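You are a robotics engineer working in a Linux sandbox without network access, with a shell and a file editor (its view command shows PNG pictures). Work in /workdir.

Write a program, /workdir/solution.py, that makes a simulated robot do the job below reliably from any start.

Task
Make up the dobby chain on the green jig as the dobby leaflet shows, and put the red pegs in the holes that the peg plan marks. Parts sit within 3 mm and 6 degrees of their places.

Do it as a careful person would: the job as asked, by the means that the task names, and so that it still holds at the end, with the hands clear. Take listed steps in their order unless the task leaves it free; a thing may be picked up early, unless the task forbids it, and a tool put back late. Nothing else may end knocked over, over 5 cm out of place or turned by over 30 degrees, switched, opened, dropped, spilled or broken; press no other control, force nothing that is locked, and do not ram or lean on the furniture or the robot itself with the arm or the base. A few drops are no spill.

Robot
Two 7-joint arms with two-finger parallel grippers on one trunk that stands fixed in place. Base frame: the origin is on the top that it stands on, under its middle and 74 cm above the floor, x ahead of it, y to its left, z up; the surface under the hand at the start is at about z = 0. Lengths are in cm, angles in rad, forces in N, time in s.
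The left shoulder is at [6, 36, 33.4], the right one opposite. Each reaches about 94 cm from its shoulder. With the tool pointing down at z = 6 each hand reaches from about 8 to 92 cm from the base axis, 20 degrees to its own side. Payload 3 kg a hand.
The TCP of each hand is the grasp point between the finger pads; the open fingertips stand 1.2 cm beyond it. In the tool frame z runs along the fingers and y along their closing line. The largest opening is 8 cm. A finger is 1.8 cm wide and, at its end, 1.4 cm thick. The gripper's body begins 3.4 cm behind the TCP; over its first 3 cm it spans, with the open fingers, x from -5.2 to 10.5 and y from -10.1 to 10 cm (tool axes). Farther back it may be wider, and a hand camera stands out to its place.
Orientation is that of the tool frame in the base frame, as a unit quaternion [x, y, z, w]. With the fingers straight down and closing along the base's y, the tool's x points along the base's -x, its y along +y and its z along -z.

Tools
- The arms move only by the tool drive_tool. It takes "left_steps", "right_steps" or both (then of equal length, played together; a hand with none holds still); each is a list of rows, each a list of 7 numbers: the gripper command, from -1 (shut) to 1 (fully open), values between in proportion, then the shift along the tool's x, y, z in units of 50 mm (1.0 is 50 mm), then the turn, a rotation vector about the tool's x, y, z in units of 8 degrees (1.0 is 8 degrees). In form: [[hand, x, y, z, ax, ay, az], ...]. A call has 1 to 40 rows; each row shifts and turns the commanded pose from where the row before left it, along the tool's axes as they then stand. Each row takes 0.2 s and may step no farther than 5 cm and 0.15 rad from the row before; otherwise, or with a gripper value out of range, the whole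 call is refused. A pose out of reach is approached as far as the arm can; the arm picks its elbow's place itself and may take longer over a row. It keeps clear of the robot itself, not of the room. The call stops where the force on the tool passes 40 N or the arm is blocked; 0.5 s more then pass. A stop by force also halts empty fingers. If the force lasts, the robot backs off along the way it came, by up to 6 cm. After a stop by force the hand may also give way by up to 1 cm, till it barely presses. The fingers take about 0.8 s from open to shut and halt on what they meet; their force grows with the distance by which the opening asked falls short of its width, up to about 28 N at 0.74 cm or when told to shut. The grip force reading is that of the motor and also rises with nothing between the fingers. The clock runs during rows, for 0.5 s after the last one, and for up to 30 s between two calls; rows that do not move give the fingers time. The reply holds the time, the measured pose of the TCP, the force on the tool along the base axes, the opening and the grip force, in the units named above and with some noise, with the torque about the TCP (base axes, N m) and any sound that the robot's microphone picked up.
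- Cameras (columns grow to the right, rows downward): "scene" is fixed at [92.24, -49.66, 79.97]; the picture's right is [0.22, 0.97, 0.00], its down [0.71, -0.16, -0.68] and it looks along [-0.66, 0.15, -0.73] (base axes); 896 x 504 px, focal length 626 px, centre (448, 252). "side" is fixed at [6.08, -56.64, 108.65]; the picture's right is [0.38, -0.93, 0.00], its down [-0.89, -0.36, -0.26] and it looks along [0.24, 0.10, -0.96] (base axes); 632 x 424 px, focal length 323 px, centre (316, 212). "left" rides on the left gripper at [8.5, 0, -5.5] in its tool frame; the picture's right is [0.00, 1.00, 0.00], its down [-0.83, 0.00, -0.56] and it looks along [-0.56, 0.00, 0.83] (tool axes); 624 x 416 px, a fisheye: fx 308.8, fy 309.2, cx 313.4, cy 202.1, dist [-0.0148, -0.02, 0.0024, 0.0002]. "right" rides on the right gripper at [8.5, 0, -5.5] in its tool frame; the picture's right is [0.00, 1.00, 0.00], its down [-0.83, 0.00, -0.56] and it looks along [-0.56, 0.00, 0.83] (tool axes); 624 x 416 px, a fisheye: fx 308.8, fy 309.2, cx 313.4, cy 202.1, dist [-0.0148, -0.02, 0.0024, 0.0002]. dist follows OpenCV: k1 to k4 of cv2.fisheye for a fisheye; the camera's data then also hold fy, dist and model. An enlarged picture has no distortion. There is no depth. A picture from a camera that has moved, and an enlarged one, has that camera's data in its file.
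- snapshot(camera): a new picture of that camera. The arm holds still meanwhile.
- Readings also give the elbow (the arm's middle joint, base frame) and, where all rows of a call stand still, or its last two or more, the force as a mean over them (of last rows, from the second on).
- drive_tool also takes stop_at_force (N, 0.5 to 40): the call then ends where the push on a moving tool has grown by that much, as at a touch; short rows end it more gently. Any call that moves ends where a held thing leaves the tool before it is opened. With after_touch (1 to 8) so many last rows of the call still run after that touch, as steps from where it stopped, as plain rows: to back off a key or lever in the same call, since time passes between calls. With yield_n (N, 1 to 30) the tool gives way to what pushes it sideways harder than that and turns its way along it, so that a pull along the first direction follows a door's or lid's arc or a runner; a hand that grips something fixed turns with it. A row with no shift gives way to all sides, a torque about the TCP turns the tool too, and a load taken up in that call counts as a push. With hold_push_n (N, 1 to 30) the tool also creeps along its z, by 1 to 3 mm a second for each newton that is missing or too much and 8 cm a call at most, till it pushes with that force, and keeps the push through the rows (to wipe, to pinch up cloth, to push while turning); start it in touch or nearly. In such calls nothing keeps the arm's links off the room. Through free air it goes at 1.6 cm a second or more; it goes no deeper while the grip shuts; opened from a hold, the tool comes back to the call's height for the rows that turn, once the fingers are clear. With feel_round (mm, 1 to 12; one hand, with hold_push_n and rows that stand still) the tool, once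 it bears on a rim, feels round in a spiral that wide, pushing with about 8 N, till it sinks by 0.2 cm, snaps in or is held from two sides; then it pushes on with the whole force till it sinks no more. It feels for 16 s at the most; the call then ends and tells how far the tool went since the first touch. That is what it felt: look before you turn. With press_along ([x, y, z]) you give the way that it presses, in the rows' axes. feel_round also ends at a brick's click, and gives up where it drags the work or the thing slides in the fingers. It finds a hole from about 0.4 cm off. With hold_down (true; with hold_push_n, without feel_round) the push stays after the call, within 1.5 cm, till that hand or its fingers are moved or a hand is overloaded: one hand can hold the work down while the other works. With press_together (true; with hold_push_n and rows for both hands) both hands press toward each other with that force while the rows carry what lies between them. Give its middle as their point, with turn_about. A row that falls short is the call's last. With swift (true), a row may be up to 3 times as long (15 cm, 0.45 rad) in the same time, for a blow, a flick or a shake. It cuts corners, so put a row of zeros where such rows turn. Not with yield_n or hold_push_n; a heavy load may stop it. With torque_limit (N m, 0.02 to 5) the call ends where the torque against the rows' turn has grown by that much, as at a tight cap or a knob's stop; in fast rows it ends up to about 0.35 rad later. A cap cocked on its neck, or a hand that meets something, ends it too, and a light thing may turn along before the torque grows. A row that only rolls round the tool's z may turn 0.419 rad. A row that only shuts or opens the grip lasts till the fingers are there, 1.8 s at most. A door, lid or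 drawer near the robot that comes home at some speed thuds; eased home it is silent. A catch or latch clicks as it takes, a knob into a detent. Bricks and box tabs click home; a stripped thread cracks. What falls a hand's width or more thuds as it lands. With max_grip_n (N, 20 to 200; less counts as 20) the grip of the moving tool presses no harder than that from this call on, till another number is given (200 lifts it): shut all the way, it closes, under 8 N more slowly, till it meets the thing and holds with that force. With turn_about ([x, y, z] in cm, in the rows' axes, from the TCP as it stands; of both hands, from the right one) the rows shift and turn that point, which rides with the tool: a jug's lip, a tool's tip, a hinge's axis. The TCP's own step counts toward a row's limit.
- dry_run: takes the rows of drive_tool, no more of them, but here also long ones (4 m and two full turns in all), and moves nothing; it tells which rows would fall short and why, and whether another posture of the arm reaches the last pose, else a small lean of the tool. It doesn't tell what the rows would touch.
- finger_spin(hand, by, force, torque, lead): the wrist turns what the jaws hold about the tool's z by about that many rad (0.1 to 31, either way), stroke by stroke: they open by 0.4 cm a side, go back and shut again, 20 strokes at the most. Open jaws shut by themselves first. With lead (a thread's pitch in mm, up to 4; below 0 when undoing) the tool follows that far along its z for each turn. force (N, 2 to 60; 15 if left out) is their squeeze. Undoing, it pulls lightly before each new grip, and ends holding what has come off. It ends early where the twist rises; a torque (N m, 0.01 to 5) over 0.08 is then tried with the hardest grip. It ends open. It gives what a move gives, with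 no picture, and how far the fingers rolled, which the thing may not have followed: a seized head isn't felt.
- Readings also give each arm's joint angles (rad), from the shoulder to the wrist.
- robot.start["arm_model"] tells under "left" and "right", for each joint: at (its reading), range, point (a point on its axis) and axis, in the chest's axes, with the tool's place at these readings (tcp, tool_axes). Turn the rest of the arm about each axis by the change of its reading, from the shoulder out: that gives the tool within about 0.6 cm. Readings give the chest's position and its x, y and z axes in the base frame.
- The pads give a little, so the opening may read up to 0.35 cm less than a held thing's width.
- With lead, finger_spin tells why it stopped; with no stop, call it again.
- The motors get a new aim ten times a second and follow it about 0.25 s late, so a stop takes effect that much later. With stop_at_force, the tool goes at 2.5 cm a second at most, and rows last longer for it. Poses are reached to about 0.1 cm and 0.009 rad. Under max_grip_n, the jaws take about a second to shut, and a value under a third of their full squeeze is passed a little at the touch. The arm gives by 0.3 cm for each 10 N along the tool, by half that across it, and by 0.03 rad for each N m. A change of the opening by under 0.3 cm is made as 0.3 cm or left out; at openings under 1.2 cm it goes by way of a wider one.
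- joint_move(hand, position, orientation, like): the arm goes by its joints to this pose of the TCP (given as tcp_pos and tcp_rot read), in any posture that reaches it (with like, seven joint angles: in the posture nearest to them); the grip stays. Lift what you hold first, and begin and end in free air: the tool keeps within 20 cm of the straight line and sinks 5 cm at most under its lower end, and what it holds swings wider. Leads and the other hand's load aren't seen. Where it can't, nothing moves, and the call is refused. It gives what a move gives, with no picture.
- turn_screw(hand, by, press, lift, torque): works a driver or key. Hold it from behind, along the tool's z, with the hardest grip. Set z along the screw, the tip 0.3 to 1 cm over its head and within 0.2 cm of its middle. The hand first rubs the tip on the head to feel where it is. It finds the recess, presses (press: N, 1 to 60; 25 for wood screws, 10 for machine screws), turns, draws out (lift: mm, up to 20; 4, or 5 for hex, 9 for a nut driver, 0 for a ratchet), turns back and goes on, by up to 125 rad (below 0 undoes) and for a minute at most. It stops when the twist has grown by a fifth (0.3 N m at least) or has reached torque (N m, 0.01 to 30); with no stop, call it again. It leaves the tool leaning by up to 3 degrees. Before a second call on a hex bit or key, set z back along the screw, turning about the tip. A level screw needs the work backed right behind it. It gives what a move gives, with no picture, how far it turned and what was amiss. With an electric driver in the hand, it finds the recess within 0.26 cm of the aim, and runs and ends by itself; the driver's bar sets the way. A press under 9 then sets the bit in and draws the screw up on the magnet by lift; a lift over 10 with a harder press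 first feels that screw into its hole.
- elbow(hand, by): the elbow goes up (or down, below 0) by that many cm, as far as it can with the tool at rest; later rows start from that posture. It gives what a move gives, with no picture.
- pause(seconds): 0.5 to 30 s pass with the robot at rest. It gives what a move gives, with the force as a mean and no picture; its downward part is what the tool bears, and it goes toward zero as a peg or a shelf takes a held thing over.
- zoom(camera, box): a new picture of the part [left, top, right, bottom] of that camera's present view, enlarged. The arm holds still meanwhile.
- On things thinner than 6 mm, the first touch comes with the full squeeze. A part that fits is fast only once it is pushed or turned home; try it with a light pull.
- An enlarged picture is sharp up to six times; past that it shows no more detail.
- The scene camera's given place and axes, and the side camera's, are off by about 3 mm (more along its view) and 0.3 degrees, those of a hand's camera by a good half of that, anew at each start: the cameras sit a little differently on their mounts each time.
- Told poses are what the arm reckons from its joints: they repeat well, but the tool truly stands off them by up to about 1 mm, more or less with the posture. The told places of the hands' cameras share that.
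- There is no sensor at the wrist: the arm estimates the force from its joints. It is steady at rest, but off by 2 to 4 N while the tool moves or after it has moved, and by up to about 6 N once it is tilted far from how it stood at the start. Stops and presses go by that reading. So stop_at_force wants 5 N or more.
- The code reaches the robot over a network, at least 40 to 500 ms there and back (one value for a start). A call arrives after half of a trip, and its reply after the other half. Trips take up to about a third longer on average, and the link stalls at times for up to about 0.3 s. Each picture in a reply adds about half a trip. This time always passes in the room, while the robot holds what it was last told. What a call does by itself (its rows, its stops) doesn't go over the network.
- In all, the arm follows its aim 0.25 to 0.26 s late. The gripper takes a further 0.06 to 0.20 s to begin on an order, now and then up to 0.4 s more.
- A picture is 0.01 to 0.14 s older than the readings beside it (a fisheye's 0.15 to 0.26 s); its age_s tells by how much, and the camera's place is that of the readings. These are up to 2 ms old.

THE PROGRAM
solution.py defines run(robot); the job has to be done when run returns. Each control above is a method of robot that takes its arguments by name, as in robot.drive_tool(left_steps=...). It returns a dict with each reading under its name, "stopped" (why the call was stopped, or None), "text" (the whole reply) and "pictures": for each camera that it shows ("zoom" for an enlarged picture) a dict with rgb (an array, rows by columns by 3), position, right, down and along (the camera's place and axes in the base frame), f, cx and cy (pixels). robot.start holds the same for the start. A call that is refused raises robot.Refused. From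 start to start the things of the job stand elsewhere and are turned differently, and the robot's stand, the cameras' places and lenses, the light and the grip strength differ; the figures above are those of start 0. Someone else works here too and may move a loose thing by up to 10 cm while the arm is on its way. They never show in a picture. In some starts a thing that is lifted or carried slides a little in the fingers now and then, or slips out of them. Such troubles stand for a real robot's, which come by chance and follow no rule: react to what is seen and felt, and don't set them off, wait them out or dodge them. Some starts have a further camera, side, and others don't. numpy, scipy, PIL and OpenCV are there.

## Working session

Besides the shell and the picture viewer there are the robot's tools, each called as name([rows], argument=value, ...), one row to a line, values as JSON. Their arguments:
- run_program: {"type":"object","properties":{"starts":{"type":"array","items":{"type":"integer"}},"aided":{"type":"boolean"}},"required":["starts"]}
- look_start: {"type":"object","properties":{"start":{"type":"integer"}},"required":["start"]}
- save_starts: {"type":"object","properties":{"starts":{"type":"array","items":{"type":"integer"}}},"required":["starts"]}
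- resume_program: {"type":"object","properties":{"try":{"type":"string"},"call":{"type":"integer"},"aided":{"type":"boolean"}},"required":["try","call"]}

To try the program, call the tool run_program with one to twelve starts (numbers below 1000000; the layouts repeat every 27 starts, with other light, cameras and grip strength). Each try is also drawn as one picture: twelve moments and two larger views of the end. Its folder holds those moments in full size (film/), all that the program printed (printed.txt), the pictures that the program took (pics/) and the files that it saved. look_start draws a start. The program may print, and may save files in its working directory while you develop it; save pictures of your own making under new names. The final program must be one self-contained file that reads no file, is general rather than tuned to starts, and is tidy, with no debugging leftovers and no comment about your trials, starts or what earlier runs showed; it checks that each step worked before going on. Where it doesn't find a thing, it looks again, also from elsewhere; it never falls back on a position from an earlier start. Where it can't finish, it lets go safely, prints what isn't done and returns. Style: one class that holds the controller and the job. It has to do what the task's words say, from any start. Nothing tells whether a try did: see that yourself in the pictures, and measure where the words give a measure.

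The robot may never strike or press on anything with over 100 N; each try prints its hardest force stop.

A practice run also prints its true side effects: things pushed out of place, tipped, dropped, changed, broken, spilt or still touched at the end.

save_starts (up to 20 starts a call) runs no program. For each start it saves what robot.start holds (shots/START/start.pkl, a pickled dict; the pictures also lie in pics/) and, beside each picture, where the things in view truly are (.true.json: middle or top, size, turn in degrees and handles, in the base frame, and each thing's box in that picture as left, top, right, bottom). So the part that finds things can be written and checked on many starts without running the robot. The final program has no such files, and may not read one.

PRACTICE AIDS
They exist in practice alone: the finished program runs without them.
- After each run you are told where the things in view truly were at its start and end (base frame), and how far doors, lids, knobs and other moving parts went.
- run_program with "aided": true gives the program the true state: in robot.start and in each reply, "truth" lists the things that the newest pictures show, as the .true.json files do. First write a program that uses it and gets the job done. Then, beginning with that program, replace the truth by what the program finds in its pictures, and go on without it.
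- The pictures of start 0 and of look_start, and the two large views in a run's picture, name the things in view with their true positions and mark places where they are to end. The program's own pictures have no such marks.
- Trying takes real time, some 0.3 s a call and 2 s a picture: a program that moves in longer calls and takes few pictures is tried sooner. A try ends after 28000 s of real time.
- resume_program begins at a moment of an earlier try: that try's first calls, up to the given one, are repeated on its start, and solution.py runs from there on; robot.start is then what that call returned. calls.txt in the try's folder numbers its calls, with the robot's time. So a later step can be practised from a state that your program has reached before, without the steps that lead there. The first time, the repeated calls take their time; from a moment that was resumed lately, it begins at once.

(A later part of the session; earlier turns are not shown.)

```bash
cd /workdir && cat src/50_finding.py src/55_handling.py
```

```text
# ---------------------------------------------------------------- finding things in pictures

def outline(view, pose, model, boxes):
    """Points along a model's visible contours, their outward normals and their pieces."""
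    points, normals, owners, first = [], [], [], None
    for number, part in enumerate(model):
        corners = carry(pose, part.corners)
        if part.flat and unit(view.origin - corners[0]) @ pose[:3, 2] < 0.2:
            continue
        cone = ConvexHull(np.vstack([view.origin, corners]), qhull_options="QJ")
        rim = (cone.simplices == 0).any(1)
        if not rim.any():
            continue
        start, end = corners[np.sort(cone.simplices[rim])[:, 1:].T - 1]
        lengths = np.linalg.norm(np.cross(end - start, unit(start - view.origin)), axis=1) + 1e-9
        reached = np.cumsum(lengths)
        along = np.arange(part.spacing / 2, reached[-1], part.spacing)
        edge = np.searchsorted(reached, along)
        spots = end[edge] + (start - end)[edge] * ((reached[edge] - along) / lengths[edge])[:, None]
        outward = cone.equations[rim, :3]
        free = np.ones(len(spots), bool)
        if first is None:
            first = outward
        elif not part.flat:
            free = ((spots - view.origin) @ first.T).max(1) > 0.06
        points.append(spots[free])
        normals.append(outward[edge][free])
        owners.append(np.full(free.sum(), number))
    if not points:
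        return np.zeros((0, 3)), np.zeros((0, 3)), np.zeros(0, int)
    points, normals, owners = (np.concatenate(values) for values in (points, normals, owners))
    seen = visible(view, points, boxes)
    return points[seen], normals[seen], owners[seen]


def edges_near(view, points, normals, colours, reach):
    """The offsets and strengths of the best few edges along each normal, and their tolerance."""
    pixel = np.linalg.norm(points - view.origin, axis=1) / view.focal[0]
    span = np.maximum(reach / 12, 1.2 * pixel)
    step = np.maximum(reach / 24, span / 3)
    steps = np.arange(-24, 25)
    offsets = steps * step[:, None]
    centre = project(view, points)
    rate = (project(view, points + 0.01 * normals) - centre) / 0.01

    def profile(image, gap, rows=slice(None)):
        places = (offsets + gap * span[:, None])[rows]
        return sample(image, centre[rows, None] + places[..., None] * rate[rows, None])

    inner, outer = profile(view.smooth, -1), profile(view.smooth, 1)
    change = np.linalg.norm(inner - outer, axis=-1) / (inner.mean((1, 2))[:, None] + 40)
    change = ndimage.gaussian_filter1d(change, 1.0, axis=1)
    agreement = np.zeros_like(change)
    for colour in set(colours):
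        rows = colours == colour
        agreement[rows] = profile(view.maps[colour], -2, rows) - profile(view.maps[colour], 2, rows)
    strength = change / (change + 0.2) * (0.2 + 0.8 * ramp(agreement, 0, 0.4))
    before, here, after = change[:, :-2], change[:, 1:-1], change[:, 2:]
    peaks = (here >= before) & (here > after) & (np.abs(offsets[:, 1:-1]) < reach + span[:, None])
    places = offsets[:, 1:-1] + step[:, None] * (before - after) / (2 * (before + after) - 4 * here - 1e-9)
    strength = np.where(peaks, strength[:, 1:-1], 0)
    best = np.argsort(-strength, axis=1)[:, :4]
    return (np.take_along_axis(np.where(peaks, places, 0), best, 1), np.take_along_axis(strength, best, 1),
            np.maximum(span, reach / 6))


def fit(views, pose, model, freedom, reaches, boxes=(), axes=np.eye(3)):
    """Shift and turn a model, about its origin, till its contours lie on edges in the pictures.

    freedom gives the doubt in each of three shifts (cm) and three turns (degrees) along the
    columns of axes; edges are sought within each of the reaches in turn. Returns the pose, the
    mean match of the contour points from 0 to 1 and their number.
    """
    scale = np.array(freedom) * np.r_[1, 1, 1, np.full(3, np.pi / 180)]
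    basis = (np.kron(np.eye(2), axes) * scale)[:, scale > 0]
    random = np.random.default_rng(0)
    total = np.zeros(basis.shape[1])
    names = np.array([part.colour for part in model])
    quality = count = 0
    for reach in reaches:
        found = []
        for view in views:
            points, normals, owners = outline(view, pose, model, boxes)
            if len(points):
                rates = np.c_[normals, np.cross(points - pose[:3, 3], normals)] @ basis
                found.append((rates, *edges_near(view, points, normals, names[owners], reach)))
        if not found:
            return Record(pose=pose, quality=0.0, count=0)
        rates, places, strengths, tolerance = (np.concatenate(values) for values in zip(*found))
        count, rows = len(rates), np.arange(len(rates))
        trials = random.normal(size=(40, len(total))) * np.minimum(1, 0.4 * reach / (rates.std(0) + 1e-9))
        trials[0] = 0
        for width in (3, 2, 1.4, 1, 1, 1):
            misses = places - (trials @ rates.T)[..., None]
            closeness = 1 / (1 + (misses / (width * tolerance[:, None])) ** 2)
            chosen = (strengths * closeness).argmax(2)
            near = np.take_along_axis(closeness, chosen[..., None], 2)[..., 0]
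            match = strengths[rows, chosen] * near
            weights = match * near / (width * tolerance) ** 2
            normal = (weights[:, None] * rates.T) @ rates + 0.5 * np.eye(len(total))
            pull = (weights * places[rows, chosen]) @ rates - 0.5 * total
            trials = np.linalg.solve(normal, pull[..., None])[..., 0]
        best = np.argmax(match.sum(1) - 0.5 * ((trials + total) ** 2).sum(1))
        total, quality = total + trials[best], match[best].mean()
        way = basis @ trials[best]
        pose = shift(*way[:3]) @ pose
        pose[:3, :3] = Rotation.from_rotvec(way[3:]).as_matrix() @ pose[:3, :3]
    return Record(pose=pose, quality=quality, count=count)


def ground_height(points, supports):
    """The height of the highest support under each point."""
    height = np.zeros(points.shape[:-1])
    for b in supports:
        local = (points - b.pose[:3, 3]) @ b.pose[:3, :3]
        over = np.all(np.abs(local[..., :2]) < b.half[:2], -1)
        height[over] = np.maximum(height[over], b.pose[2, 3] + b.half[2])
    return height


def chart(views, xs, ys, cell, boxes=(), supports=()):
    """A grid over the table, with the weight that each view has in each cell."""
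    x, y = np.meshgrid(np.arange(*xs, cell), np.arange(*ys, cell), indexing="ij")
    points = np.stack([x, y, 0 * x], -1)
    points[..., 2] = ground_height(points, supports)
    stride = max(1, int(0.6 / cell))
    coarse = points[::stride, ::stride] + (0, 0, 1.2)
    weights = []
    for view in views:
        steep = ramp(-unit(coarse - view.origin)[..., 2], 0.45, 1.0)
        weight = cv2.erode((steep * visible(view, coarse, boxes)).astype(np.float32), np.ones((3, 3)))
        weights.append(np.kron(weight, np.ones((stride, stride), np.float32))[:len(x), :x.shape[1]])
    return Record(points=points, cell=cell, views=views, weights=weights)


def sweep(grid, colour, height):
    """How much each cell, at this height over its ground, has the colour in the views that see it."""
    total = np.zeros(grid.points.shape[:2], np.float32)
    for view, weight in zip(grid.views, grid.weights):
        if weight.any():
            part = ndimage.find_objects((weight > 0).astype(int))[0]
            pixels = project(view, grid.points[part] + (0, 0, height))
            total[part] += weight[part] * sample(view.maps[colour], pixels)
    return total / np.maximum(sum(grid.weights), 0.1)


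def patches(grid, image, size, rim, yaws, least, most, open_back=False):
    """Poses of the best rectangles of this size that are filled in the image and have an empty rim."""
    half = int((np.hypot(*size) / 2 + 1.5 * rim) / grid.cell)
    x, y = np.mgrid[-half:half + 1, -half:half + 1] * grid.cell
    scores = []
    for yaw in np.radians(yaws):
        along, across = x * np.cos(yaw) + y * np.sin(yaw), y * np.cos(yaw) - x * np.sin(yaw)
        outside = np.maximum(np.abs(along) - size[0] / 2, np.abs(across) - size[1] / 2)
        inside = ramp(outside, grid.cell / 2, -grid.cell / 2)
        around = (outside > rim / 3) & (outside < rim * 4 / 3) & ~(open_back & (along > size[0] / 2))
        scores.append(cv2.filter2D(image, -1, inside / inside.sum() - around / around.sum(),
                                   borderType=cv2.BORDER_CONSTANT))
    best, yaw = np.max(scores, 0), np.array(yaws)[np.argmax(scores, 0)]
    poses = []
    while len(poses) < most and best.max() > least:
        cell = np.unravel_index(best.argmax(), best.shape)
        poses.append(shift(*grid.points[cell]) @ turn("z", yaw[cell]))
        local = (grid.points - poses[-1][:3, 3]) @ poses[-1][:3, :3]
        best[np.all(np.abs(local[..., :2]) < np.array(size) * 0.6 + 0.5, -1)] = 0
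    return poses


def colour_share(views, kind, pose, boxes):
    """How much the middle of a part in this pose shows the part's colour."""
    corners = MODELS[kind][0].corners
    points = carry(pose, (corners + corners.mean(0)) / 2)
    shares = [sample(view.maps[COLOURS[kind]], project(view, points)[None])[0, visible(view, points, boxes)]
              for view in views]
    return np.concatenate(shares + [[0.0]]).mean()


def match(views, kind, pose, freedom, reaches, boxes, axes=np.eye(3)):
    """Fit a part; its quality counts the colour as well as the contours."""
    if kind == "peg":
        freedom = np.array(freedom) * np.r_[1, 1, 1, np.abs(pose[:3, 2] @ axes) < 0.9]
    found = fit(views, pose, MODELS[kind], freedom, reaches, boxes, axes)
    found.quality *= ramp(colour_share(views, kind, found.pose, boxes), 0, 0.7) * ramp(found.count, 0, 20)
    return found


def facing(views, pose, boxes):
    """The views that look down on a spot."""
    point = pose[None, :3, 3] + (0, 0, 0.8)
    return [view for view in views if unit(view.origin - point)[0, 2] > 0.5 and visible(view, point, boxes)[0]]


def resting_poses(grid, kind, most, blank=()):
    """Poses in which parts of this kind may rest where the grid shows their colour."""
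    poses = []
    for height, size, rests in RESTS[kind]:
        image = sweep(grid, COLOURS[kind], height) * (box_distance(grid.points, blank) > 0)
        yaws = range(0, 180, 180 if size[0] == size[1] else 3 if kind == "lag" else 15)
        for spot in patches(grid, image, size, 0.6, yaws, 0.2, most):
            poses += [spot @ rest for rest in rests if lowest(kind, spot @ rest) > -0.1]
    return poses


def distinct(kind, matches, most):
    """The best matches that don't overlap; a part counts as upright unless another way fits better."""
    kept = []
    for found in sorted(matches, key=lambda m: -m.quality * (1.4 if kind == "lag" and m.pose[2, 2] > 0.9 else 1)):
        middle = carry(found.pose, MODELS[kind][0].corners).mean(0, keepdims=True)
        taken = [b for other in kept for b in moved(other.pose, BODIES[kind])]
        if found.quality > 0.3 and len(kept) < most and box_distance(middle, taken)[0] > 0.5:
            kept.append(found)
    return kept


def find_jig(views):
    grid = chart(views, (0, 60), (-80, 50), 0.5)
    spots = patches(grid, sweep(grid, "green", 1.8), (20.5, 24.4), 3, range(-12, 13, 6), 0.4, 1)
    return spots[0] @ shift(0.85) if spots else None


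def find_cards(views, jig):
    """The leaflet and the peg plan, by the lower edges of their faces."""
    x, y = jig[:2, 3]
    grid = chart(views, (x + 10, x + 42), (y - 54, y + 46), 0.4, FIXTURES[1:])
    pale, cards = sweep(grid, "pale", 0.3), {}
    for name, (_, wide) in CARD_SIZES.items():
        for spot in patches(grid, pale, (3, wide), 2, range(-36, 37, 3), 0.2, 1, open_back=True):
            found = fit(views, spot @ shift(-1.5), MODELS[name], (1.5, 1.5, 0, 0, 0, 5), (2.5, 1.0, 0.4), FIXTURES[1:])
            if found.quality > 0.35:
                cards[name] = found.pose
                pale[np.abs(carry(inverse(found.pose), grid.points)[..., 1]) < wide / 2 + 1] = 0
    return cards


def find_racks(views, jig):
    x, y = jig[:2, 3]
    grid = chart(views, (x - 28, x + 28), (y - 54, y + 20), 0.4, FIXTURES[1:])
    spots = patches(grid, sweep(grid, "brown", 2.3), (21, 7.9), 1.2, range(0, 180, 5), 0.3, 2)
    return [fit(views, spot, MODELS["rack"], (1, 1, 0, 0, 0, 4), (1.0, 0.4), FIXTURES[1:]).pose for spot in spots]


def read_marks(view, plan):
    """Which holes the plan marks, by row and column, or None unless every mark is plain to see."""
    points = carry(plan, PLAN_MARKS[:, None] + ring(0.7, 0) @ CARD_FACE[:3, :3].T)
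    red = sample(view.maps["red"], project(view, points)).mean(1)
    if visible(view, points).all() and np.all(np.abs(red - 0.5) > 0.25) and red.max() > 0.5:
        return red.reshape(4, 6) > 0.5
    return None


def settled(kind, pose, supports):
    """A measured pose made exact where it is all but one of the ways to rest on flat ground."""
    ground = ground_height(pose[None, :3, 3], supports)[0]
    for rest in [rest for _, _, rests in RESTS[kind] for rest in rests]:
        spun = pose @ (np.array([turn("z", yaw) for yaw in range(360)]) if kind == "peg" else np.eye(4)[None])
        near = spun[np.argmax(spun[:, 2, :3] @ rest[2, :3])]
        way = near[:3, :3] @ rest[:3, :3].T
        if way[2, 2] > np.cos(np.radians(1.5 if kind == "lag" else 6)) and abs(pose[2, 3] - ground - rest[2, 3]) < 0.35:
            exact = turn("z", np.degrees(np.arctan2(way[1, 0], way[0, 0]))) @ rest
            exact[:3, 3] = *pose[:2, 3], ground + rest[2, 3]
            return exact
    return shift(z=max(0.0, -lowest(kind, pose))) @ pose


# Spots round the jig over which the table is surveyed.
SURVEY_SPOTS = ((0, 0), (12, -16), (12, -41), (-14, -42), (-16, -17), (-16, 8), (-12, 32), (10, 34), (12, 9))


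# ---------------------------------------------------------------- holding parts

SLACK = 0.3
HOVER_HEIGHT = 8.6
STAND_OFF = 11.0
# What may follow a pick, the best first: seat the part, pass it to the other hand, or rest it on the table.
WAYS = ("seat", "pass", "rest")


def laden(kind, grasp):
    """The hand with a part in it, as balls in the tool frame."""
    balls = PART_BALLS[kind]
    return np.vstack([COARSE_HAND, np.c_[carry(inverse(grasp.pose), balls[:, :3]), balls[:, 3]]])


def tool_options(kind, grasp, poses, boxes, rise, roll=0):
    """The tool poses that hold a part in one of these poses with the hand clear of the boxes.

    The hand has to be clear when raised by rise. With a roll it comes askew, and the part rights
    itself between the pads. Each option has a cost and the room at its sides.
    """
    skew = shift(z=0.9) @ turn("x", roll) @ shift(z=-0.9)
    tools = (poses[:, None] @ SPINS[kind] @ grasp.pose @ skew).reshape(-1, 4, 4)
    tools[:, 2, 3] += abs(np.radians(roll)) * min(grasp.width / 2 + 1.6, 2.0) * (kind != "lag")
    numbers = np.flatnonzero(tools[:, 2, 2] < -0.5)
    balls = hand_balls(grasp.width + SLACK)
    if len(numbers):
        numbers = numbers[clearance(shift(z=rise) @ tools[numbers], balls, boxes) > 0]
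    if not len(numbers):
        return []
    gaps = np.minimum(clearance(shift(z=0.7) @ tools[numbers], balls, boxes), 1.0)
    return [Record(tool=tools[n], number=n // len(SPINS[kind]), grasp=grasp, skew=skew, gap=gap,
                   cost=8 * max(0.7 - gap, 0) ** 2 + 1.5 * (1 + tools[n, 2, 2]) + 0.3 * abs(roll))
            for n, gap in zip(numbers, gaps)]


def reach_cost(hand, tool):
    """A guess at how hard a tool pose is for an arm."""
    outward = tool[:2, 3] - (MIRROR[hand] @ ARM_BASE)[:2, 3]
    wrist = np.linalg.norm(outward - 20 * tool[:2, 2])
    return 0.08 * (max(36 - wrist, 0) + max(wrist - 64, 0)) + 0.3 * (1 + unit(outward) @ tool[:2, 0])


def second_grasps(kind, held, grasp):
    """Tool poses in the part's frame at which another hand can take a held part in this grasp."""
    tools = SPINS[kind] @ grasp.pose
    tools = tools[tools[:, :3, 2] @ held.pose[:3, 2] < 0.6]
    if not len(tools):
        return tools
    relative = inverse(held.pose) @ tools
    balls = np.vstack([hand_balls(grasp.width + 1.2), finger_balls(grasp.width)])
    boxes = hand_boxes(held.width + 1.0) + hand_boxes(held.width)[:4]
    gaps = np.min([clearance(path, balls, boxes) for back in (0, 2.5, 6)
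                   for path in (relative @ shift(z=-back), shift(z=back) @ relative)], 0)
    return tools[[n for n in np.argsort(-gaps)[:2] if gaps[n] > 0.15]]


def meeting_poses(giver, held, taken, spots):
    """Poses of a part in the air for a hand-over, those that suit both arms best first."""
    poses = np.tile(np.eye(4), (600, 1, 1))
    poses[:, :3, :3] = Rotation.random(600, random_state=0).as_matrix()
    merit = 0
    for hand, grasp in ((giver, held), (OTHER[giver], taken)):
        tools = MIRROR[hand] @ poses @ grasp
        merit = merit + tools[:, :3, 2] @ (0.1, 0.8, -0.6) + 0.15 * tools[:, 2, 0]
    return [shift(*spot) @ poses[n] for first in (0, 8, 16) for spot in spots
            for n in np.argsort(-merit)[first:first + 8]]
```

```bash
cd /workdir && cat src/60_motion.py src/65_seeing.py
```

```text
# ---------------------------------------------------------------- controller and job

class DobbyChain:
    """Drives the two arms and does the job. A step that fails raises RuntimeError."""

    def __init__(self, robot):
        self.robot = robot
        self.reading = robot.start
        self.random = np.random.default_rng(0)
        self.opening = dict.fromkeys(HANDS, 8.0)
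        self.load = dict.fromkeys(HANDS)
        self.camera_error = {hand: np.zeros(3) for hand in HANDS}
        self.cast = {}
        self.way_out = {hand: [] for hand in HANDS}
        self.active = "right"
        self.jig = None
        self.tall, self.low = [card_zone(-200, 200)], []
        self.parts, self.places = [], []
        self.setbacks = []
        self.known = {}

    # ------------------------------------------------------------ readings and plain moves

    def call(self, control, **arguments):
        try:
            self.reading = {**self.reading, **getattr(self.robot, control)(**arguments)}
        except self.robot.Refused as refusal:
            raise RuntimeError(f"{control} was refused: {refusal}") from refusal
        return self.reading

    def tool(self, hand):
        pose = shift(*self.reading[f"{hand}_tcp_pos"])
        pose[:3, :3] = Rotation.from_quat(self.reading[f"{hand}_tcp_rot"]).as_matrix()
        return pose

    def posture(self, hand):
        return np.array(self.reading[f"{hand}_joint angles"])

    def width(self, hand):
        return self.reading[f"{hand}_width"]

    def rows(self, hand, goal, step):
        """Rows of drive_tool for a straight line from where the tool is."""
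        start = self.tool(hand)
        way, spin = difference(start, goal)
        count = int(max(np.linalg.norm(way) / step, np.linalg.norm(spin) / min(0.13, step / 8))) + 1
        poses = between(start, goal, count + 1)
        steps = inverse(poses[:-1]) @ poses[1:]
        turns = Rotation.from_matrix(steps[:, :3, :3]).as_rotvec(degrees=True)
        return np.c_[np.full(count, self.opening[hand] / 4 - 1), steps[:, :3, 3] / 5, turns / 8].tolist()

    def line(self, hand, goal, step=2.5, **guard):
        """Go straight to a pose; tells whether nothing stopped the hand."""
        rows = self.rows(hand, goal, step)
        for first in range(0, len(rows), 40):
            if self.call("drive_tool", **{f"{hand}_steps": rows[first:first + 40]}, **guard)["stopped"]:
                return False
        way, spin = difference(self.tool(hand), goal)
        return np.linalg.norm(way) < 0.5 and np.linalg.norm(spin) < 0.05

    def set_fingers(self, hand, opening):
        self.opening[hand] = opening
        self.call("drive_tool", **{f"{hand}_steps": [[opening / 4 - 1, 0, 0, 0, 0, 0, 0]]})

    # ------------------------------------------------------------ moves through the room

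    def room(self, hand, postures, balls, other=None, close=False):
        """Clearance to spare in each posture; below zero there is too little.

        balls stand for the hand with its load and other for the other arm, parked if left out.
        Close to the work less room will do, and the hand is checked apart.
        """
        frames = link_frames(hand, postures)
        arm = arm_points(frames)
        points = np.concatenate([arm[:, ARM_LINK > 1], carry(frames[:, 8], balls[:, :3])], 1)
        radii = np.r_[ARM_RADIUS[ARM_LINK > 1], balls[:, 3]]
        other = whole_arm(OTHER[hand], PARKED) if other is None else other
        gaps = box_distance(points, FIXTURES + AIRWAY + self.tall, 12) - radii
        return np.min([gaps[:, :-len(balls)].min(1) - 0.8 if close else gaps.min(1) - 1.5,
                       ball_gap(points, radii, other) - (0.8 if close else 2.0),
                       self_clearance(frames, arm, carry(frames[:, 8], COARSE_HAND[:, :3]))], 0)

    def bulk(self, hand):
        load = self.load[hand]
        return COARSE_HAND if load is None else laden(load.kind, load)

    def route(self, hand, goal):
        """Postures from here to the goal with clear straight stretches between (RRT-Connect)."""
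        start, balls = self.posture(hand), self.bulk(hand)
        other = whole_arm(OTHER[hand], self.posture(OTHER[hand]), self.bulk(OTHER[hand]))
        ends = self.room(hand, [start, goal], balls, other)

        def extend(first, second):
            path = np.linspace(first, second, int(np.abs(second - first).max() / 0.04) + 2)
            # Close to its ends a path needs no more room than they have.
            wanted = np.min([np.minimum(1.5, spare - 0.3 + 3 * np.abs(path - end).max(1))
                             for spare, end in zip(ends, (start, goal))], 0)
            blocked = np.flatnonzero(self.room(hand, path, balls, other) < wanted)
            return (second, True) if not len(blocked) else (path[max(blocked[0] - 2, 0)], False)

        def grow(tree, aim):
            branch = min(tree, key=lambda b: np.square(b[-1] - aim).sum())
            reached, arrived = extend(branch[-1], aim)
            tree.append(branch + [reached])
            return arrived

        trees = [[start]], [[goal]]
        for attempt in range(600):
            near, far = trees[::1 if attempt % 2 else -1]
            if attempt:
                aim = start + (goal - start) * self.random.random()
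                aim = aim + self.random.normal(0, min(0.15 + attempt / 60, 1.3), 7)
                grow(near, np.clip(aim, JOINT_RANGE[0] + 0.15, JOINT_RANGE[1] - 0.15))
            if grow(far, near[-1][-1]):
                break
        else:
            raise RuntimeError(f"no clear way for the {hand} arm")
        path = trees[0][-1] + trees[1][-1][-2::-1]
        if len(path) > 2:
            path = [q for pair in zip(path, path[1:]) for q in np.linspace(*pair, 4)[:-1]] + [goal]
        kept = [0]
        while kept[-1] < len(path) - 1:
            later = range(len(path) - 1, kept[-1] + 1, -1)
            kept.append(next((n for n in later if extend(path[kept[-1]], path[n])[1]), kept[-1] + 1))
        return [path[n] for n in kept[1:]]

    def hop(self, hand, goal):
        """One straight stretch in joint space, halved while the tool would swing wide or dip."""
        start = self.posture(hand)
        tools = link_frames(hand, np.linspace(start, goal, 9))[:, 8]
        points = tools[:, :3, 3]
        swing = np.linalg.norm(points - np.linspace(points[0], points[-1], 9), axis=1).max()
        dip = points[[0, -1], 2].min() - points[:, 2].min()
        if swing > 14 or dip > 3 or np.abs(goal - start).max() > 2.8:
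            self.hop(hand, (start + goal) / 2)
            return self.hop(hand, goal)
        reading = self.call("joint_move", hand=hand, position=points[-1].tolist(), like=goal.tolist(),
                            orientation=Rotation.from_matrix(tools[-1, :3, :3]).as_quat().tolist())
        if reading["stopped"] or np.abs(self.posture(hand) - goal).max() > 0.4:
            raise RuntimeError(f"the {hand} arm did not get where it was sent")

    def travel(self, hand, goal, alone=True):
        """Take an arm to a posture; unless the two work together, the other one parks first."""
        if alone:
            self.travel(OTHER[hand], PARKED, alone=False)
            self.active = hand
        if np.abs(self.posture(hand) - goal).max() > (0.2 if goal is PARKED else 0.005):
            for posture in self.route(hand, goal):
                self.hop(hand, posture)

    def free_postures(self, hand, tool, balls, other=None):
        """Postures for this tool pose that a long move may end in, the easiest first."""
        postures = postures_for(hand, tool)
        if len(postures):
            postures = postures[self.room(hand, postures, balls, other) > 0.5]
        return postures[np.argsort(awkwardness(postures) + 0.15 * np.abs(postures - self.posture(hand)).max(1))]

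    # ------------------------------------------------------------ looking

    def raw_picture(self, hand, point=None, radius=None):
        """A picture from a hand at rest, enlarged to this radius round a point if one is given."""
        self.call("pause", seconds=0.5)
        if point is None:
            return make_view(self.call("snapshot", camera=hand)["pictures"][hand])
        lens, camera = make_view(self.robot.start["pictures"][hand]), self.tool(hand) @ CAMERA_MOUNT
        lens.origin, lens.axes = camera[:3, 3], camera[:3, :3].T
        size = np.array(lens.rgb.shape[1::-1])
        half = np.clip(lens.focal[0] * radius / np.linalg.norm(point - lens.origin), 52, 170)
        centre = np.clip(project(lens, point), half + 1, size - half - 1)
        corners = np.r_[centre - half, centre + half].round().astype(int).tolist()
        return make_view(self.call("zoom", camera=hand, box=corners)["pictures"]["zoom"])

    def develop(self, hand, view, tool):
        view.origin = view.origin - tool[:3, :3] @ self.camera_error[hand]
        view.smooth = cv2.GaussianBlur(view.rgb.astype(np.float32), (0, 0), 0.7)
        view.maps = colour_maps(view.rgb, self.cast[hand])
        view.blocks = hand_blocks(tool, self.width(hand))
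        view.balls = np.vstack([whole_arm(OTHER[hand], self.posture(OTHER[hand])),
                                whole_arm(hand, self.posture(hand))[:24]])
        return view

    def picture(self, hand, point=None, radius=None):
        view = self.raw_picture(hand, point, radius)
        return self.develop(hand, view, self.tool(hand))

    def face(self, point, distance, leans=(0, 15, 30), sides=range(0, 360, 45), hands=None):
        """Point the camera of whichever hand gets there easily at a spot; returns that hand."""
        point = np.array(point, float)
        tools = camera_poses(point, distance, leans, sides)
        for some, hand in product((tools[:5], tools[5:]), hands or (self.active, OTHER[self.active])):
            for tool in some:
                for posture in self.free_postures(hand, tool, COARSE_HAND)[:1]:
                    arms = np.vstack([whole_arm(OTHER[hand], PARKED), whole_arm(hand, posture)[:len(ARM_BALLS)]])
                    blind = hidden((tool @ CAMERA_MOUNT)[:3, 3], point[None], FIXTURES[1:], arms)[0]
                    if awkwardness(posture)[0] < 2.5 and not blind:
                        self.travel(hand, posture)
                        if self.opening[hand] < 8:
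                            self.set_fingers(hand, 8.0)
                        return hand
        return None

    def views_of(self, *aims):
        """Pictures for aims of a point, a distance, an enlargement's radius and perhaps leans and sides."""
        views = []
        for point, distance, radius, *bearing in aims:
            hand = self.face(point, distance, *bearing)
            if hand:
                views.append(self.picture(hand, np.array(point) if radius else None, radius))
        return views

    def calibrate(self, hand):
        """Learn a camera's colour cast from the table and its place from the finger pads."""
        shots = []
        for x, y in ((26, 0), (26, -12), (30, -24)):
            if self.face(carry(MIRROR[hand], [(x, y, 0)])[0], 36, hands=[hand]):
                shots.append((self.raw_picture(hand), self.tool(hand)))
        if not shots:
            raise RuntimeError(f"the {hand} camera can't be brought over the table")
        self.cast[hand] = np.median([table_hue(view.rgb) for view, _ in shots], 0)
        for view, tool in shots:
            self.develop(hand, view, tool)
            view.origin, view.axes = carry(inverse(tool), [view.origin])[0], view.axes @ tool[:3, :3]
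            view.blocks = view.balls = ()
        pads = fit([view for view, _ in shots], np.eye(4), PADS, (0.3, 0.3, 0.3, 0, 0, 0), (0.6, 0.25, 0.12))
        if pads.quality > 0.35:
            self.camera_error[hand] = pads.pose[:3, 3]

    def locate_jig(self):
        for y in (-22, 10, -45):
            rough = find_jig(self.views_of(((30, y, 0), 60, None)))
            if rough is not None:
                top = rough[:3, 3] + (0, 0, 1.8)
                views = self.views_of((top, 30, None), (top, 30, 15))
                found = fit(views, rough, MODELS["jig"], (1, 1, 0, 0, 0, 3), (1.5, 0.5, 0.2))
                if found.quality > 0.35:
                    return found.pose
        raise RuntimeError("the green jig was not found")

    def read_plan(self, plan):
        middle = carry(plan, PLAN_MARKS).mean(0)
        front = np.degrees(np.arctan2(plan[1, 0], plan[0, 0])) + 180
        for distance, side in ((34, 0), (40, 15), (30, -15)):
            for view in self.views_of((middle, distance, 14, (50, 40, 30), (front + side, front - 20, front + 20))):
                found = fit([view], plan, MODELS["plan"], (0.5, 0.5, 0, 0, 0, 2), (1.0, 0.4))
                marks = read_marks(view, found.pose)
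                if marks is not None:
                    return marks
        raise RuntimeError("the peg plan could not be read")

    def obstacles(self, but=()):
        """Boxes for the table and everything on it but some parts."""
        parts = [b for part in self.parts if not any(part is other for other in but)
                 for b in moved(part.pose, BODIES[part.kind])]
        return FIXTURES + self.tall + self.low + parts

    def supports(self):
        lags = [b for part in self.parts if part.kind == "lag" for b in moved(part.pose, [box(np.eye(4), LAG_HALF)])
                if abs(part.pose[2, 2]) > 0.9]
        return [b for b in self.low if b.half[:2].min() > 1.05] + lags

    def survey(self):
        """Look over the whole table and list the parts that lie on it or sit in the chain."""
        x, y = self.jig[:2, 3]
        spots = carry(self.jig, np.c_[SURVEY_SPOTS, np.zeros(len(SURVEY_SPOTS))])
        spots[:, :2] += self.random.uniform(-3, 3, 2)
        views = self.views_of(*[(spot, 34, None) for spot in spots])
        cards = find_cards(views, self.jig)
        if len(cards) == len(CARD_SIZES):
            self.tall = [b for name, pose in cards.items() for b in moved(pose, BODIES[name])]
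            self.tall += [card_zone(-200, y - 58), card_zone(y + 52, 200)]
        self.low = moved(self.jig, BODIES["jig"])
        self.low += [b for pose in find_racks(views, self.jig) for b in moved(pose, BODIES["rack"])]
        if not self.places:
            if "plan" not in cards:
                raise RuntimeError("the peg plan was not found")
            self.places = chain_places(self.jig, self.read_plan(cards["plan"]))
        self.parts = []
        for kind in KINDS:
            places = [place for place in self.places if place.kind == kind]
            boxes = self.obstacles()[1:]
            grid = chart(views, (x - 36, x + 30), (y - 57, y + 52), 0.3 if kind == "lag" else 0.2, boxes, self.supports())
            label = moved(self.jig, [block((-11.4, -8.6), (-10.5, 10.5), (-1, 3))] if kind == "link" else [])
            poses = [place.pose for place in places] + resting_poses(grid, kind, len(places) + 3, label)
            matches = [match(facing(views, pose, boxes), kind, pose, (0.4, 0.4, 0.15, 0, 0, 8), (0.7, 0.3), boxes)
                       for pose in poses]
            for found in distinct(kind, matches, len(places)):
                place = next((place for place in places if sits_in(place, found.pose)), None)
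                plain = found.quality > 0.45 and found.pose[2, 2] > 0.9 and lowest(kind, found.pose) < 0.3
                self.parts.append(Record(kind=kind, pose=found.pose if place is None else place.pose,
                                         place=place, certain=plain or place is not None))
        for part in [part for part in self.parts if not part.certain]:
            self.inspect(part)

    def inspect(self, part):
        """Look closely, from three sides, at how a part lies; forget it if it isn't there."""
        kind, (x, y, z) = part.kind, part.pose[:3, 3]
        distance, radius = (30, 13) if kind == "lag" else (22, 4)
        views = self.views_of(*[((x, y, z), distance, radius, *bearing) for bearing in (
            ((0, 15, 30),), ((32, 20), (90, 45, 135)), ((32, 20), (-90, -45, -135)))])
        boxes = self.obstacles(but=[part])[1:]
        span = radius + 1
        supports = [b for b in self.supports() if not np.allclose(b.pose, part.pose)]
        grid = chart(views, (x - span, x + span), (y - span, y + span), 0.2, boxes, supports)
        poses = [part.pose] + [pose for pose in resting_poses(grid, kind, 2) if np.hypot(*pose[:2, 3] - (x, y)) < 2]
        best = distinct(kind, [match(views, kind, pose, (0.5, 0.5, 0.5, 12, 12, 12), (1.0, 0.5, 0.25, 0.15), boxes)
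                               for pose in poses], 1)
        if not best:
            self.parts = [other for other in self.parts if other is not part]
            return
        part.pose, part.certain = settled(kind, best[0].pose, supports), True
        part.place = next((place for place in self.open_places(kind) if sits_in(place, part.pose)), None)

    def open_places(self, kind):
        return [place for place in self.places
                if place.kind == kind and not any(part.place is place for part in self.parts)]
```

```bash
cd /workdir && cat src/70_planning.py src/80_job.py
```

```text
    # ------------------------------------------------------------ choosing how to move a part

    def stance(self, hand, kind, option, boxes):
        """A tool option with the way in to it and a posture to start from, or None."""
        tool, bulk = option.tool, laden(kind, option.grasp)
        if not len(postures_for(hand, tool)):
            return None
        over = shift(z=3.8) @ tool
        rise = max(HOVER_HEIGHT - (carry(over, bulk[:, :3])[:, 2] - bulk[:, 3]).min(), 2.5)
        balls = hand_balls(option.grasp.width + SLACK)
        slants = [np.zeros(2), unit((self.jig - tool)[:2, 3]), 1.3 * unit((tool - MIRROR[hand] @ ARM_BASE)[:2, 3])]
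        for slant in slants + ([-unit(tool[:2, 2])] if tool[2, 2] > -0.97 else []):
            hover = shift(*rise * slant, rise) @ over
            path = np.concatenate([between(hover, over, 3), between(over, tool, 3)[1:]])
            if clearance(path[:-1], balls, boxes).min() < 0:
                continue
            starts = self.free_postures(hand, hover, bulk)
            starts = postures = np.vstack([starts[:3], starts[3::len(starts) // 6 + 1]])
            for pose in path[[1, 2, 4]]:
                postures = follow(hand, postures, pose)
                reached = np.isfinite(postures[:, 0])
                if reached.any():
                    reached[reached] = self.room(hand, postures[reached], PALM_BALLS, close=True) > 0
                starts, postures = starts[reached], postures[reached]
            if len(starts):
                strain = np.maximum(awkwardness(starts), awkwardness(postures))
                return Record(**vars(option), hand=hand, over=over, hover=hover, posture=starts[strain.argmin()],
                              strain=0.5 * strain.min())
        return None

    def cheapest(self, hands, kind, options, boxes, onward=None):
        """The best stance among the options; onward prices what follows it, None meaning no way."""
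        def guess(hand, option):
            shunned = sum(failed == hand and np.abs(tool - option.tool)[:3, :3].max() < 0.3
                          and np.abs(tool - option.tool).max() < 1.5 for failed, tool in self.setbacks)
            return (option.cost + option.grasp.penalty + reach_cost(hand, option.tool)
                    + 0.3 * (hand != self.active) + 1.5 * shunned)

        found, barred = [], set()
        ranked = sorted(((guess(*pair), *pair) for pair in product(hands, options)), key=lambda entry: entry[0])
        for price, hand, option in ranked[:500]:
            if len(found) >= 5 or any(price > best.price - 1.0 for best in found):
                break
            stance = (hand, id(option.grasp)) not in barred and self.stance(hand, kind, option, boxes)
            if stance:
                rest = onward(hand, option.grasp) if onward else Record(price=0.0)
                if rest is None:
                    barred.add((hand, id(option.grasp)))
                else:
                    stance.price = price + stance.strain + rest.price
                    found.append(stance)
        return min(found, key=lambda best: best.price, default=None)

    def way_on(self, hand, kind, grasp, way):
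        """The plan for going on in one of the WAYS with a part held like this, or None."""
        key = hand, id(grasp), way
            planner = {"seat": self.plan_seat, "pass": self.plan_pass, "rest": self.plan_rest}[way]
            self.known[key] = planner(hand, kind, grasp)

    def plan_seat(self, hand, kind, grasp):
        places = self.open_places(kind)
        boxes = self.obstacles(but=[part for part in self.parts if part.kind == kind and not part.place])
        options = tool_options(kind, grasp, np.array([place.pose for place in places]), boxes, 0.3)
        for option in options:
            option.place = places[option.number]
        return self.cheapest([hand], kind, options, boxes)

    def plan_rest(self, hand, kind, grasp):
        """How to lay a part on a clear spot of the table, as far as may be where both arms reach."""
        boxes = self.obstacles()
        rests = [rest for _, _, rests in RESTS[kind] for rest in rests if lowest(kind, rest) > -0.1]
        poses = np.array([self.jig @ shift(x, y) @ turn("z", yaw) @ rest for rest in rests
                          for x, y, yaw in lattice(range(-12, 9, 4), range(-48, 37, 4), (0, 90))])
        poses = poses[clearance(poses, PART_BALLS[kind], boxes[1:]) > 3.5]
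        distances = np.linalg.norm(poses[:, :2, 3] - (34, 0), axis=1)
        nearest = np.argsort(distances)[:12 * len(rests)]
        options = tool_options(kind, grasp, poses[nearest], boxes, 0.3)
        for option in options:
            option.pose = poses[nearest[option.number]]
            option.cost += 0.1 * distances[nearest[option.number]]
        return self.cheapest([hand], kind, options, boxes)

    def plan_pass(self, giver, kind, held):
        for grasp in GRASPS[kind]:
            tools = second_grasps(kind, held, grasp) if grasp.pose[2, 2] < -0.5 else ()
            rest = len(tools) and self.way_on(OTHER[giver], kind, grasp, "seat")
            for taken in tools if rest else ():
                meeting = self.meeting(giver, kind, held, taken)
                if meeting:
                    meeting.grasp = Record(pose=taken, width=grasp.width)
                    meeting.price = grasp.penalty + rest.price
                    return meeting
        return None

    def meeting(self, giver, kind, held, taken):
        """Postures of both arms from which a part can pass from one to the other, or None."""
        taker, bulk = OTHER[giver], laden(kind, held)
        spots = [(36, np.clip(self.jig[1, 3] + side, -14, 20), z) for side, z in ((24, 24), (-24, 24), (24, 34))]
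        for pose in meeting_poses(giver, held.pose, taken, spots):
            giving, taking = pose @ held.pose, pose @ taken
            for offer in self.free_postures(giver, giving, bulk)[:1]:
                arm = whole_arm(giver, offer, bulk)
                for wait in self.free_postures(taker, taking @ shift(z=-STAND_OFF), COARSE_HAND, arm)[:1]:
                    take, leave = follow(taker, wait, taking), follow(giver, offer, giving @ shift(z=-STAND_OFF))
                    strain = awkwardness(np.vstack([offer, wait, take, leave]))
                    if np.all(strain < 4) and min(
                            self.room(taker, take, COARSE_HAND, arm[:len(ARM_BALLS)], close=True),
                            self.room(giver, offer, COARSE_HAND, whole_arm(taker, take)[:len(ARM_BALLS)], close=True),
                            self.room(giver, leave, COARSE_HAND, whole_arm(taker, take), close=True)) > 0:
                        return Record(offer=offer, wait=wait)
        return None

    def plan_pick(self, part, way):
        boxes = self.obstacles(but=[part])
        rolls = (0,) if part.kind == "peg" and part.pose[2, 2] > 0.9 else (0, -7, 7, -13, 13)
        options = [option for grasp, roll in product(GRASPS[part.kind], rolls)
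                   for option in tool_options(part.kind, grasp, part.pose[None], boxes, 0.0, roll)]
        if way == "seat":
            options = [option for option in options if option.grasp.pose[2, 2] < -0.5]
        return self.cheapest(HANDS, part.kind, options, boxes,
                             lambda hand, grasp: self.way_on(hand, part.kind, grasp, way))

    def next_pick(self, kind):
        """The loose part to take next and how.

        What lies on the jig goes first, then parts that need a slanted or endwise grasp while
        there is still room round their places; hemmed-in parts and hand-overs wait.
        """
        def turn_of(plan):
            part, stance = plan
            on_jig = box_distance(part.pose[None, :3, 3], moved(self.jig, BODIES["jig"][:1]))[0] < 4 and part.pose[2, 3] > 2
            return stance.cost - 0.7 * stance.grasp.penalty + 0.3 * (stance.hand != self.active) - 10 * on_jig

        self.known = {}
        loose = [part for part in self.parts if part.kind == kind and not part.place]
        if not loose:
            raise RuntimeError(f"no loose {kind} is to be seen")
        for way in WAYS:
            plans = [(part, stance) for part in loose for stance in [self.plan_pick(part, way)] if stance]
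            if plans:
                return min(plans, key=turn_of)
        raise RuntimeError(f"no way was found to take hold of a {kind}")

    # ------------------------------------------------------------ handling a part

    def holds(self, hand):
        return self.load[hand] is not None and self.width(hand) > 0.5

    def must(self, hand, goal, step=2.5, **guard):
        if not self.line(hand, goal, step, **guard):
            raise RuntimeError(f"the {hand} hand was stopped on its way")

    def back_off(self, hand):
        """Leave the work along the way that the hand came."""
        while self.way_out[hand]:
            self.line(hand, self.way_out[hand].pop(0), 1.5)

    def grip(self, hand, kind, pose, width):
        """Shut the fingers on a part that is believed to be at this pose."""
        self.set_fingers(hand, 0.0)
        if abs(self.width(hand) - width) > 0.35:
            found = self.width(hand)
            self.set_fingers(hand, min(max(found, width) + 0.6, 8.0))
            raise RuntimeError(f"the {hand} hand closed on {found:.1f} cm instead of a {kind}")
        self.load[hand] = Record(kind=kind, pose=inverse(pose) @ self.tool(hand), width=width, penalty=0.0)

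    def release(self, hand, slack):
        self.set_fingers(hand, min(self.width(hand) + slack, 8.0))
        self.load[hand] = None

    def held(self, hand):
        return self.tool(hand) @ inverse(self.load[hand].pose)

    def gauge(self, hand, view=None):
        """Measure in a picture how the part sits in the fingers."""
        load = self.load[hand]
        if view is None:
            view = self.picture(hand, *(() if load.kind == "lag" else (self.held(hand)[:3, 3], 3.5)))
        if not self.holds(hand):
            raise RuntimeError(f"a {load.kind} slipped out of the {hand} hand")
        tool, play = self.tool(hand), 4 * (load.width > 3)
        for pitches in ((0,), (-45, -20, 20, 45)):
            poses = [tool @ shift(z=0.7) @ turn("y", pitch) @ shift(z=-0.7) @ inverse(load.pose) for pitch in pitches]
            found = max((match([view], load.kind, pose, (0.5, 0.15, 0.5, play, 8, play), (0.8, 0.3, 0.12, 0.06), (),
                               tool[:3, :3]) for pose in poses), key=lambda entry: entry.quality)
            if found.quality > 0.25:
                load.pose = inverse(found.pose) @ tool
                return
        raise RuntimeError(f"the {load.kind} can't be made out in the {hand} hand")

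    def pick(self, part, stance):
        hand, kind = stance.hand, part.kind
        self.travel(hand, stance.posture)
        if self.opening[hand] < 8:
            self.set_fingers(hand, 8.0)
        view = self.picture(hand, *(() if kind == "lag" else (part.pose[:3, 3], 5)))
        found = match([view], kind, part.pose, (0.4, 0.4, 0, 0, 0, 5), (0.8, 0.3, 0.15), self.obstacles(but=[part])[1:])
        if found.quality < 0.3:
            raise RuntimeError(f"a {kind} is no longer where it was seen")
        moved_by = found.pose @ inverse(part.pose)
        tool, over = moved_by @ stance.tool, moved_by @ stance.over
        self.set_fingers(hand, stance.grasp.width + SLACK + stance.gap)
        self.way_out[hand] = [over, stance.hover]
        self.must(hand, over)
        self.must(hand, tool, 0.4, stop_at_force=8)
        self.grip(hand, kind, tool @ stance.skew @ inverse(tool) @ found.pose, stance.grasp.width)
        self.parts = [other for other in self.parts if other is not part]
        self.back_off(hand)
        self.gauge(hand)

    def hand_over(self, giver, meeting):
        taker, load = OTHER[giver], self.load[giver]
        self.travel(giver, meeting.offer)
        planned = self.held(giver)
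        self.gauge(giver)
        way, spin = difference(planned, self.held(giver))
        if np.linalg.norm(way) > 0.5 or np.linalg.norm(spin) > 0.2:
            return giver
        self.set_fingers(taker, meeting.grasp.width + 1.2)
        self.travel(taker, meeting.wait, alone=False)
        tool = self.held(giver) @ meeting.grasp.pose
        self.way_out[taker] = [tool @ shift(z=-STAND_OFF)]
        self.must(taker, tool @ shift(z=-3))
        self.must(taker, tool, 0.4, stop_at_force=8)
        self.grip(taker, load.kind, self.held(giver), meeting.grasp.width)
        self.way_out[taker], self.way_out[giver] = [], [self.tool(giver) @ shift(z=-STAND_OFF)]
        self.release(giver, 1.0)
        self.back_off(giver)
        self.travel(giver, PARKED, alone=False)
        self.gauge(taker)
        return taker

    def sight(self, hand, place):
        """Where the held part has to end, from one picture of it and of its place."""
        kind, target = place.kind, place.pose
        view = self.picture(hand, *(() if kind == "lag" else ((self.held(hand) + target)[:3, 3] / 2, 5.5)))
        self.gauge(hand, view)
        seated = [b for part in self.parts if part.kind != "lag" or not place.holes
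                  for b in moved(part.pose, BODIES[part.kind])]
        boxes = seated + moved(self.held(hand), BODIES[kind])
        if not place.holes:
            jig = fit([view], self.jig, MODELS["jig"], (0.15, 0.15, 0, 0, 0, 0.2), (0.4, 0.2), boxes)
            return aligned(kind, jig.pose @ inverse(self.jig) @ target if jig.quality > 0.3 else target, self.held(hand))
        planned, seen = [], []
        for slot, spot in place.holes:
            lag = fit([view], slot, LAG_TOP, (0.2, 0.2, 0.2, 0, 0, 0.4), (0.5, 0.2, 0.08), boxes)
            if lag.quality < 0.25:
                raise RuntimeError("a lag is not to be seen in its slot")
            planned.append(carry(slot, [spot])[0])
            seen.append(carry(lag.pose, [spot])[0])
        yaw = np.arcsin(np.cross(unit(planned[-1] - planned[0]), unit(seen[-1] - seen[0]))[2])
        target = shift(*np.mean(seen, 0) - np.mean(planned, 0)) @ target @ turn("z", np.degrees(yaw))
        return aligned(kind, target, self.held(hand))

    def insert(self, hand, stance):
        place, load = stance.place, self.load[hand]
        kind, depth = place.kind, SEAT_DEPTH[place.kind]
        self.travel(hand, stance.posture)
        target = self.sight(hand, place)
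        way, spin = difference(stance.tool, target @ load.pose)
        if np.linalg.norm(way) > 0.8 or np.linalg.norm(spin) > 0.2:
            return False
        self.way_out[hand] = [shift(z=3.8) @ target @ load.pose, stance.hover]
        self.must(hand, self.way_out[hand][0])
        for attempt in range(3):
            self.must(hand, shift(z=depth + 0.6) @ target @ load.pose, 0.5, stop_at_force=10)
            target = self.sight(hand, place)
            self.line(hand, shift(z=depth + 0.2) @ target @ load.pose, 0.2, stop_at_force=8)
            self.line(hand, shift(z=-0.3) @ target @ load.pose, 0.2, stop_at_force=8)
            if self.held(hand)[2, 3] - target[2, 3] > 0.45 * depth and attempt:
                self.call("drive_tool", **{f"{hand}_steps": [[-1, 0, 0, 0, 0, 0, 0]] * 4}, hold_push_n=8, feel_round=4,
                          press_along=(-self.tool(hand)[2, :3]).tolist())
            if self.held(hand)[2, 3] - target[2, 3] < 0.45 * depth:
                break
        else:
            raise RuntimeError(f"a {kind} would not go into its place")
        self.way_out[hand][0] = shift(z=3.8) @ self.tool(hand)
        self.release(hand, 0.4 if kind == "lag" else 0.55)
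        self.back_off(hand)
        self.set_fingers(hand, 8.0)
        view = self.picture(hand, *(() if kind == "lag" else (target[:3, 3], 4)))
        found = match([view], kind, target, (0.15, 0.15, 0.3, 0, 0, 1), (0.6, 0.25, 0.12), self.obstacles()[1:])
        if found.quality < 0.25 or not sits_in(place, found.pose):
            raise RuntimeError(f"a {kind} does not sit in its place")
        self.parts.append(Record(kind=kind, pose=place.pose, place=place, certain=True))
        return True

    def set_down(self, hand, stance):
        """Lay the held part on the table and let go; without a stance, right below the hand."""
        kind = self.load[hand].kind
        self.way_out[hand] = [self.tool(hand)]
        if stance:
            self.travel(hand, stance.posture)
            self.way_out[hand] = [stance.over, stance.hover]
            self.line(hand, stance.over, 1.0, stop_at_force=8)
        self.line(hand, shift(z=-lowest(kind, self.held(hand)) - 0.15) @ self.tool(hand), 0.25, stop_at_force=6)
        pose = settled(kind, self.held(hand), self.supports())
        self.release(hand, 1.0)
        self.back_off(hand)
        self.parts.append(Record(kind=kind, pose=pose, place=None, certain=True))

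    def deliver(self, hand):
        """Seat the held part, by way of the other hand where its grasp won't do, or rest it for a new grasp."""
        for _ in range(5):
            load, self.known = self.load[hand], {}
            seat = self.way_on(hand, load.kind, load, "seat")
            meeting = None if seat else self.way_on(hand, load.kind, load, "pass")
            if meeting:
                hand = self.hand_over(hand, meeting)
            elif not seat:
                break
            elif self.insert(hand, seat):
                return
        self.set_down(hand, self.plan_rest(hand, self.load[hand].kind, self.load[hand]))

    # ------------------------------------------------------------ the job

    def clear_hands(self):
        """Come away from the work and put down whatever the hands hold."""
        for hand in HANDS:
            if self.load[hand] and not self.holds(hand):
                self.release(hand, 1.2)
            self.back_off(hand)
        for hand in HANDS:
            if self.load[hand]:
                self.set_down(hand, self.plan_rest(hand, self.load[hand].kind, self.load[hand]))

    def prepare(self):
        for hand in HANDS:
            tool = self.tool(hand)
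            if tool[0, 3] > 30 and tool[2, 3] < 38 and not self.cast:
                self.line(hand, shift(-4, 0, 42 - tool[2, 3]) @ tool, 4)
        for hand in reversed(HANDS):
            if hand not in self.cast:
                self.calibrate(hand)
        self.jig = self.locate_jig()

    def make_chain(self):
        """Fill the open places in the leaflet's order: lags, links, pegs."""
        for kind in KINDS:
            picks = 2 * len(self.open_places(kind)) + 1
            while self.open_places(kind):
                if not picks:
                    raise RuntimeError(f"new grasps bring no {kind} nearer to its place")
                picks -= 1
                part, stance = self.next_pick(kind)
                self.setbacks.append((stance.hand, stance.tool))
                self.pick(part, stance)
                self.deliver(stance.hand)
                self.setbacks.pop()

    def missing(self):
        return {kind: len(self.open_places(kind)) for kind in KINDS if self.open_places(kind)}

    def work(self):
        """Survey and build in turns, till a survey finds the chain complete or nothing helps."""
        fewest, patience = np.inf, 0
        while patience < 6:
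            patience += 1
            try:
                self.clear_hands()
                if self.jig is None:
                    self.prepare()
                self.survey()
                if not self.missing():
                    break
                if sum(self.missing().values()) < fewest:
                    fewest, patience = sum(self.missing().values()), 0
                self.make_chain()
            except RuntimeError as trouble:
                print(f"Setback: {trouble}.")
        try:
            self.clear_hands()
            for hand in (self.active, OTHER[self.active]):
                self.travel(hand, PARKED, alone=False)
        except RuntimeError as trouble:
            print(f"The arms could not be parked: {trouble}.")
        if not self.places:
            print("Not done: the chain was not begun.")
        elif self.missing():
            print("Not done, still to be placed:", ", ".join(f"{n} {kind}(s)" for kind, n in self.missing().items()))
        else:
            print("The chain is made up and pegged.")


def run(robot):
    DobbyChain(robot).work()
```

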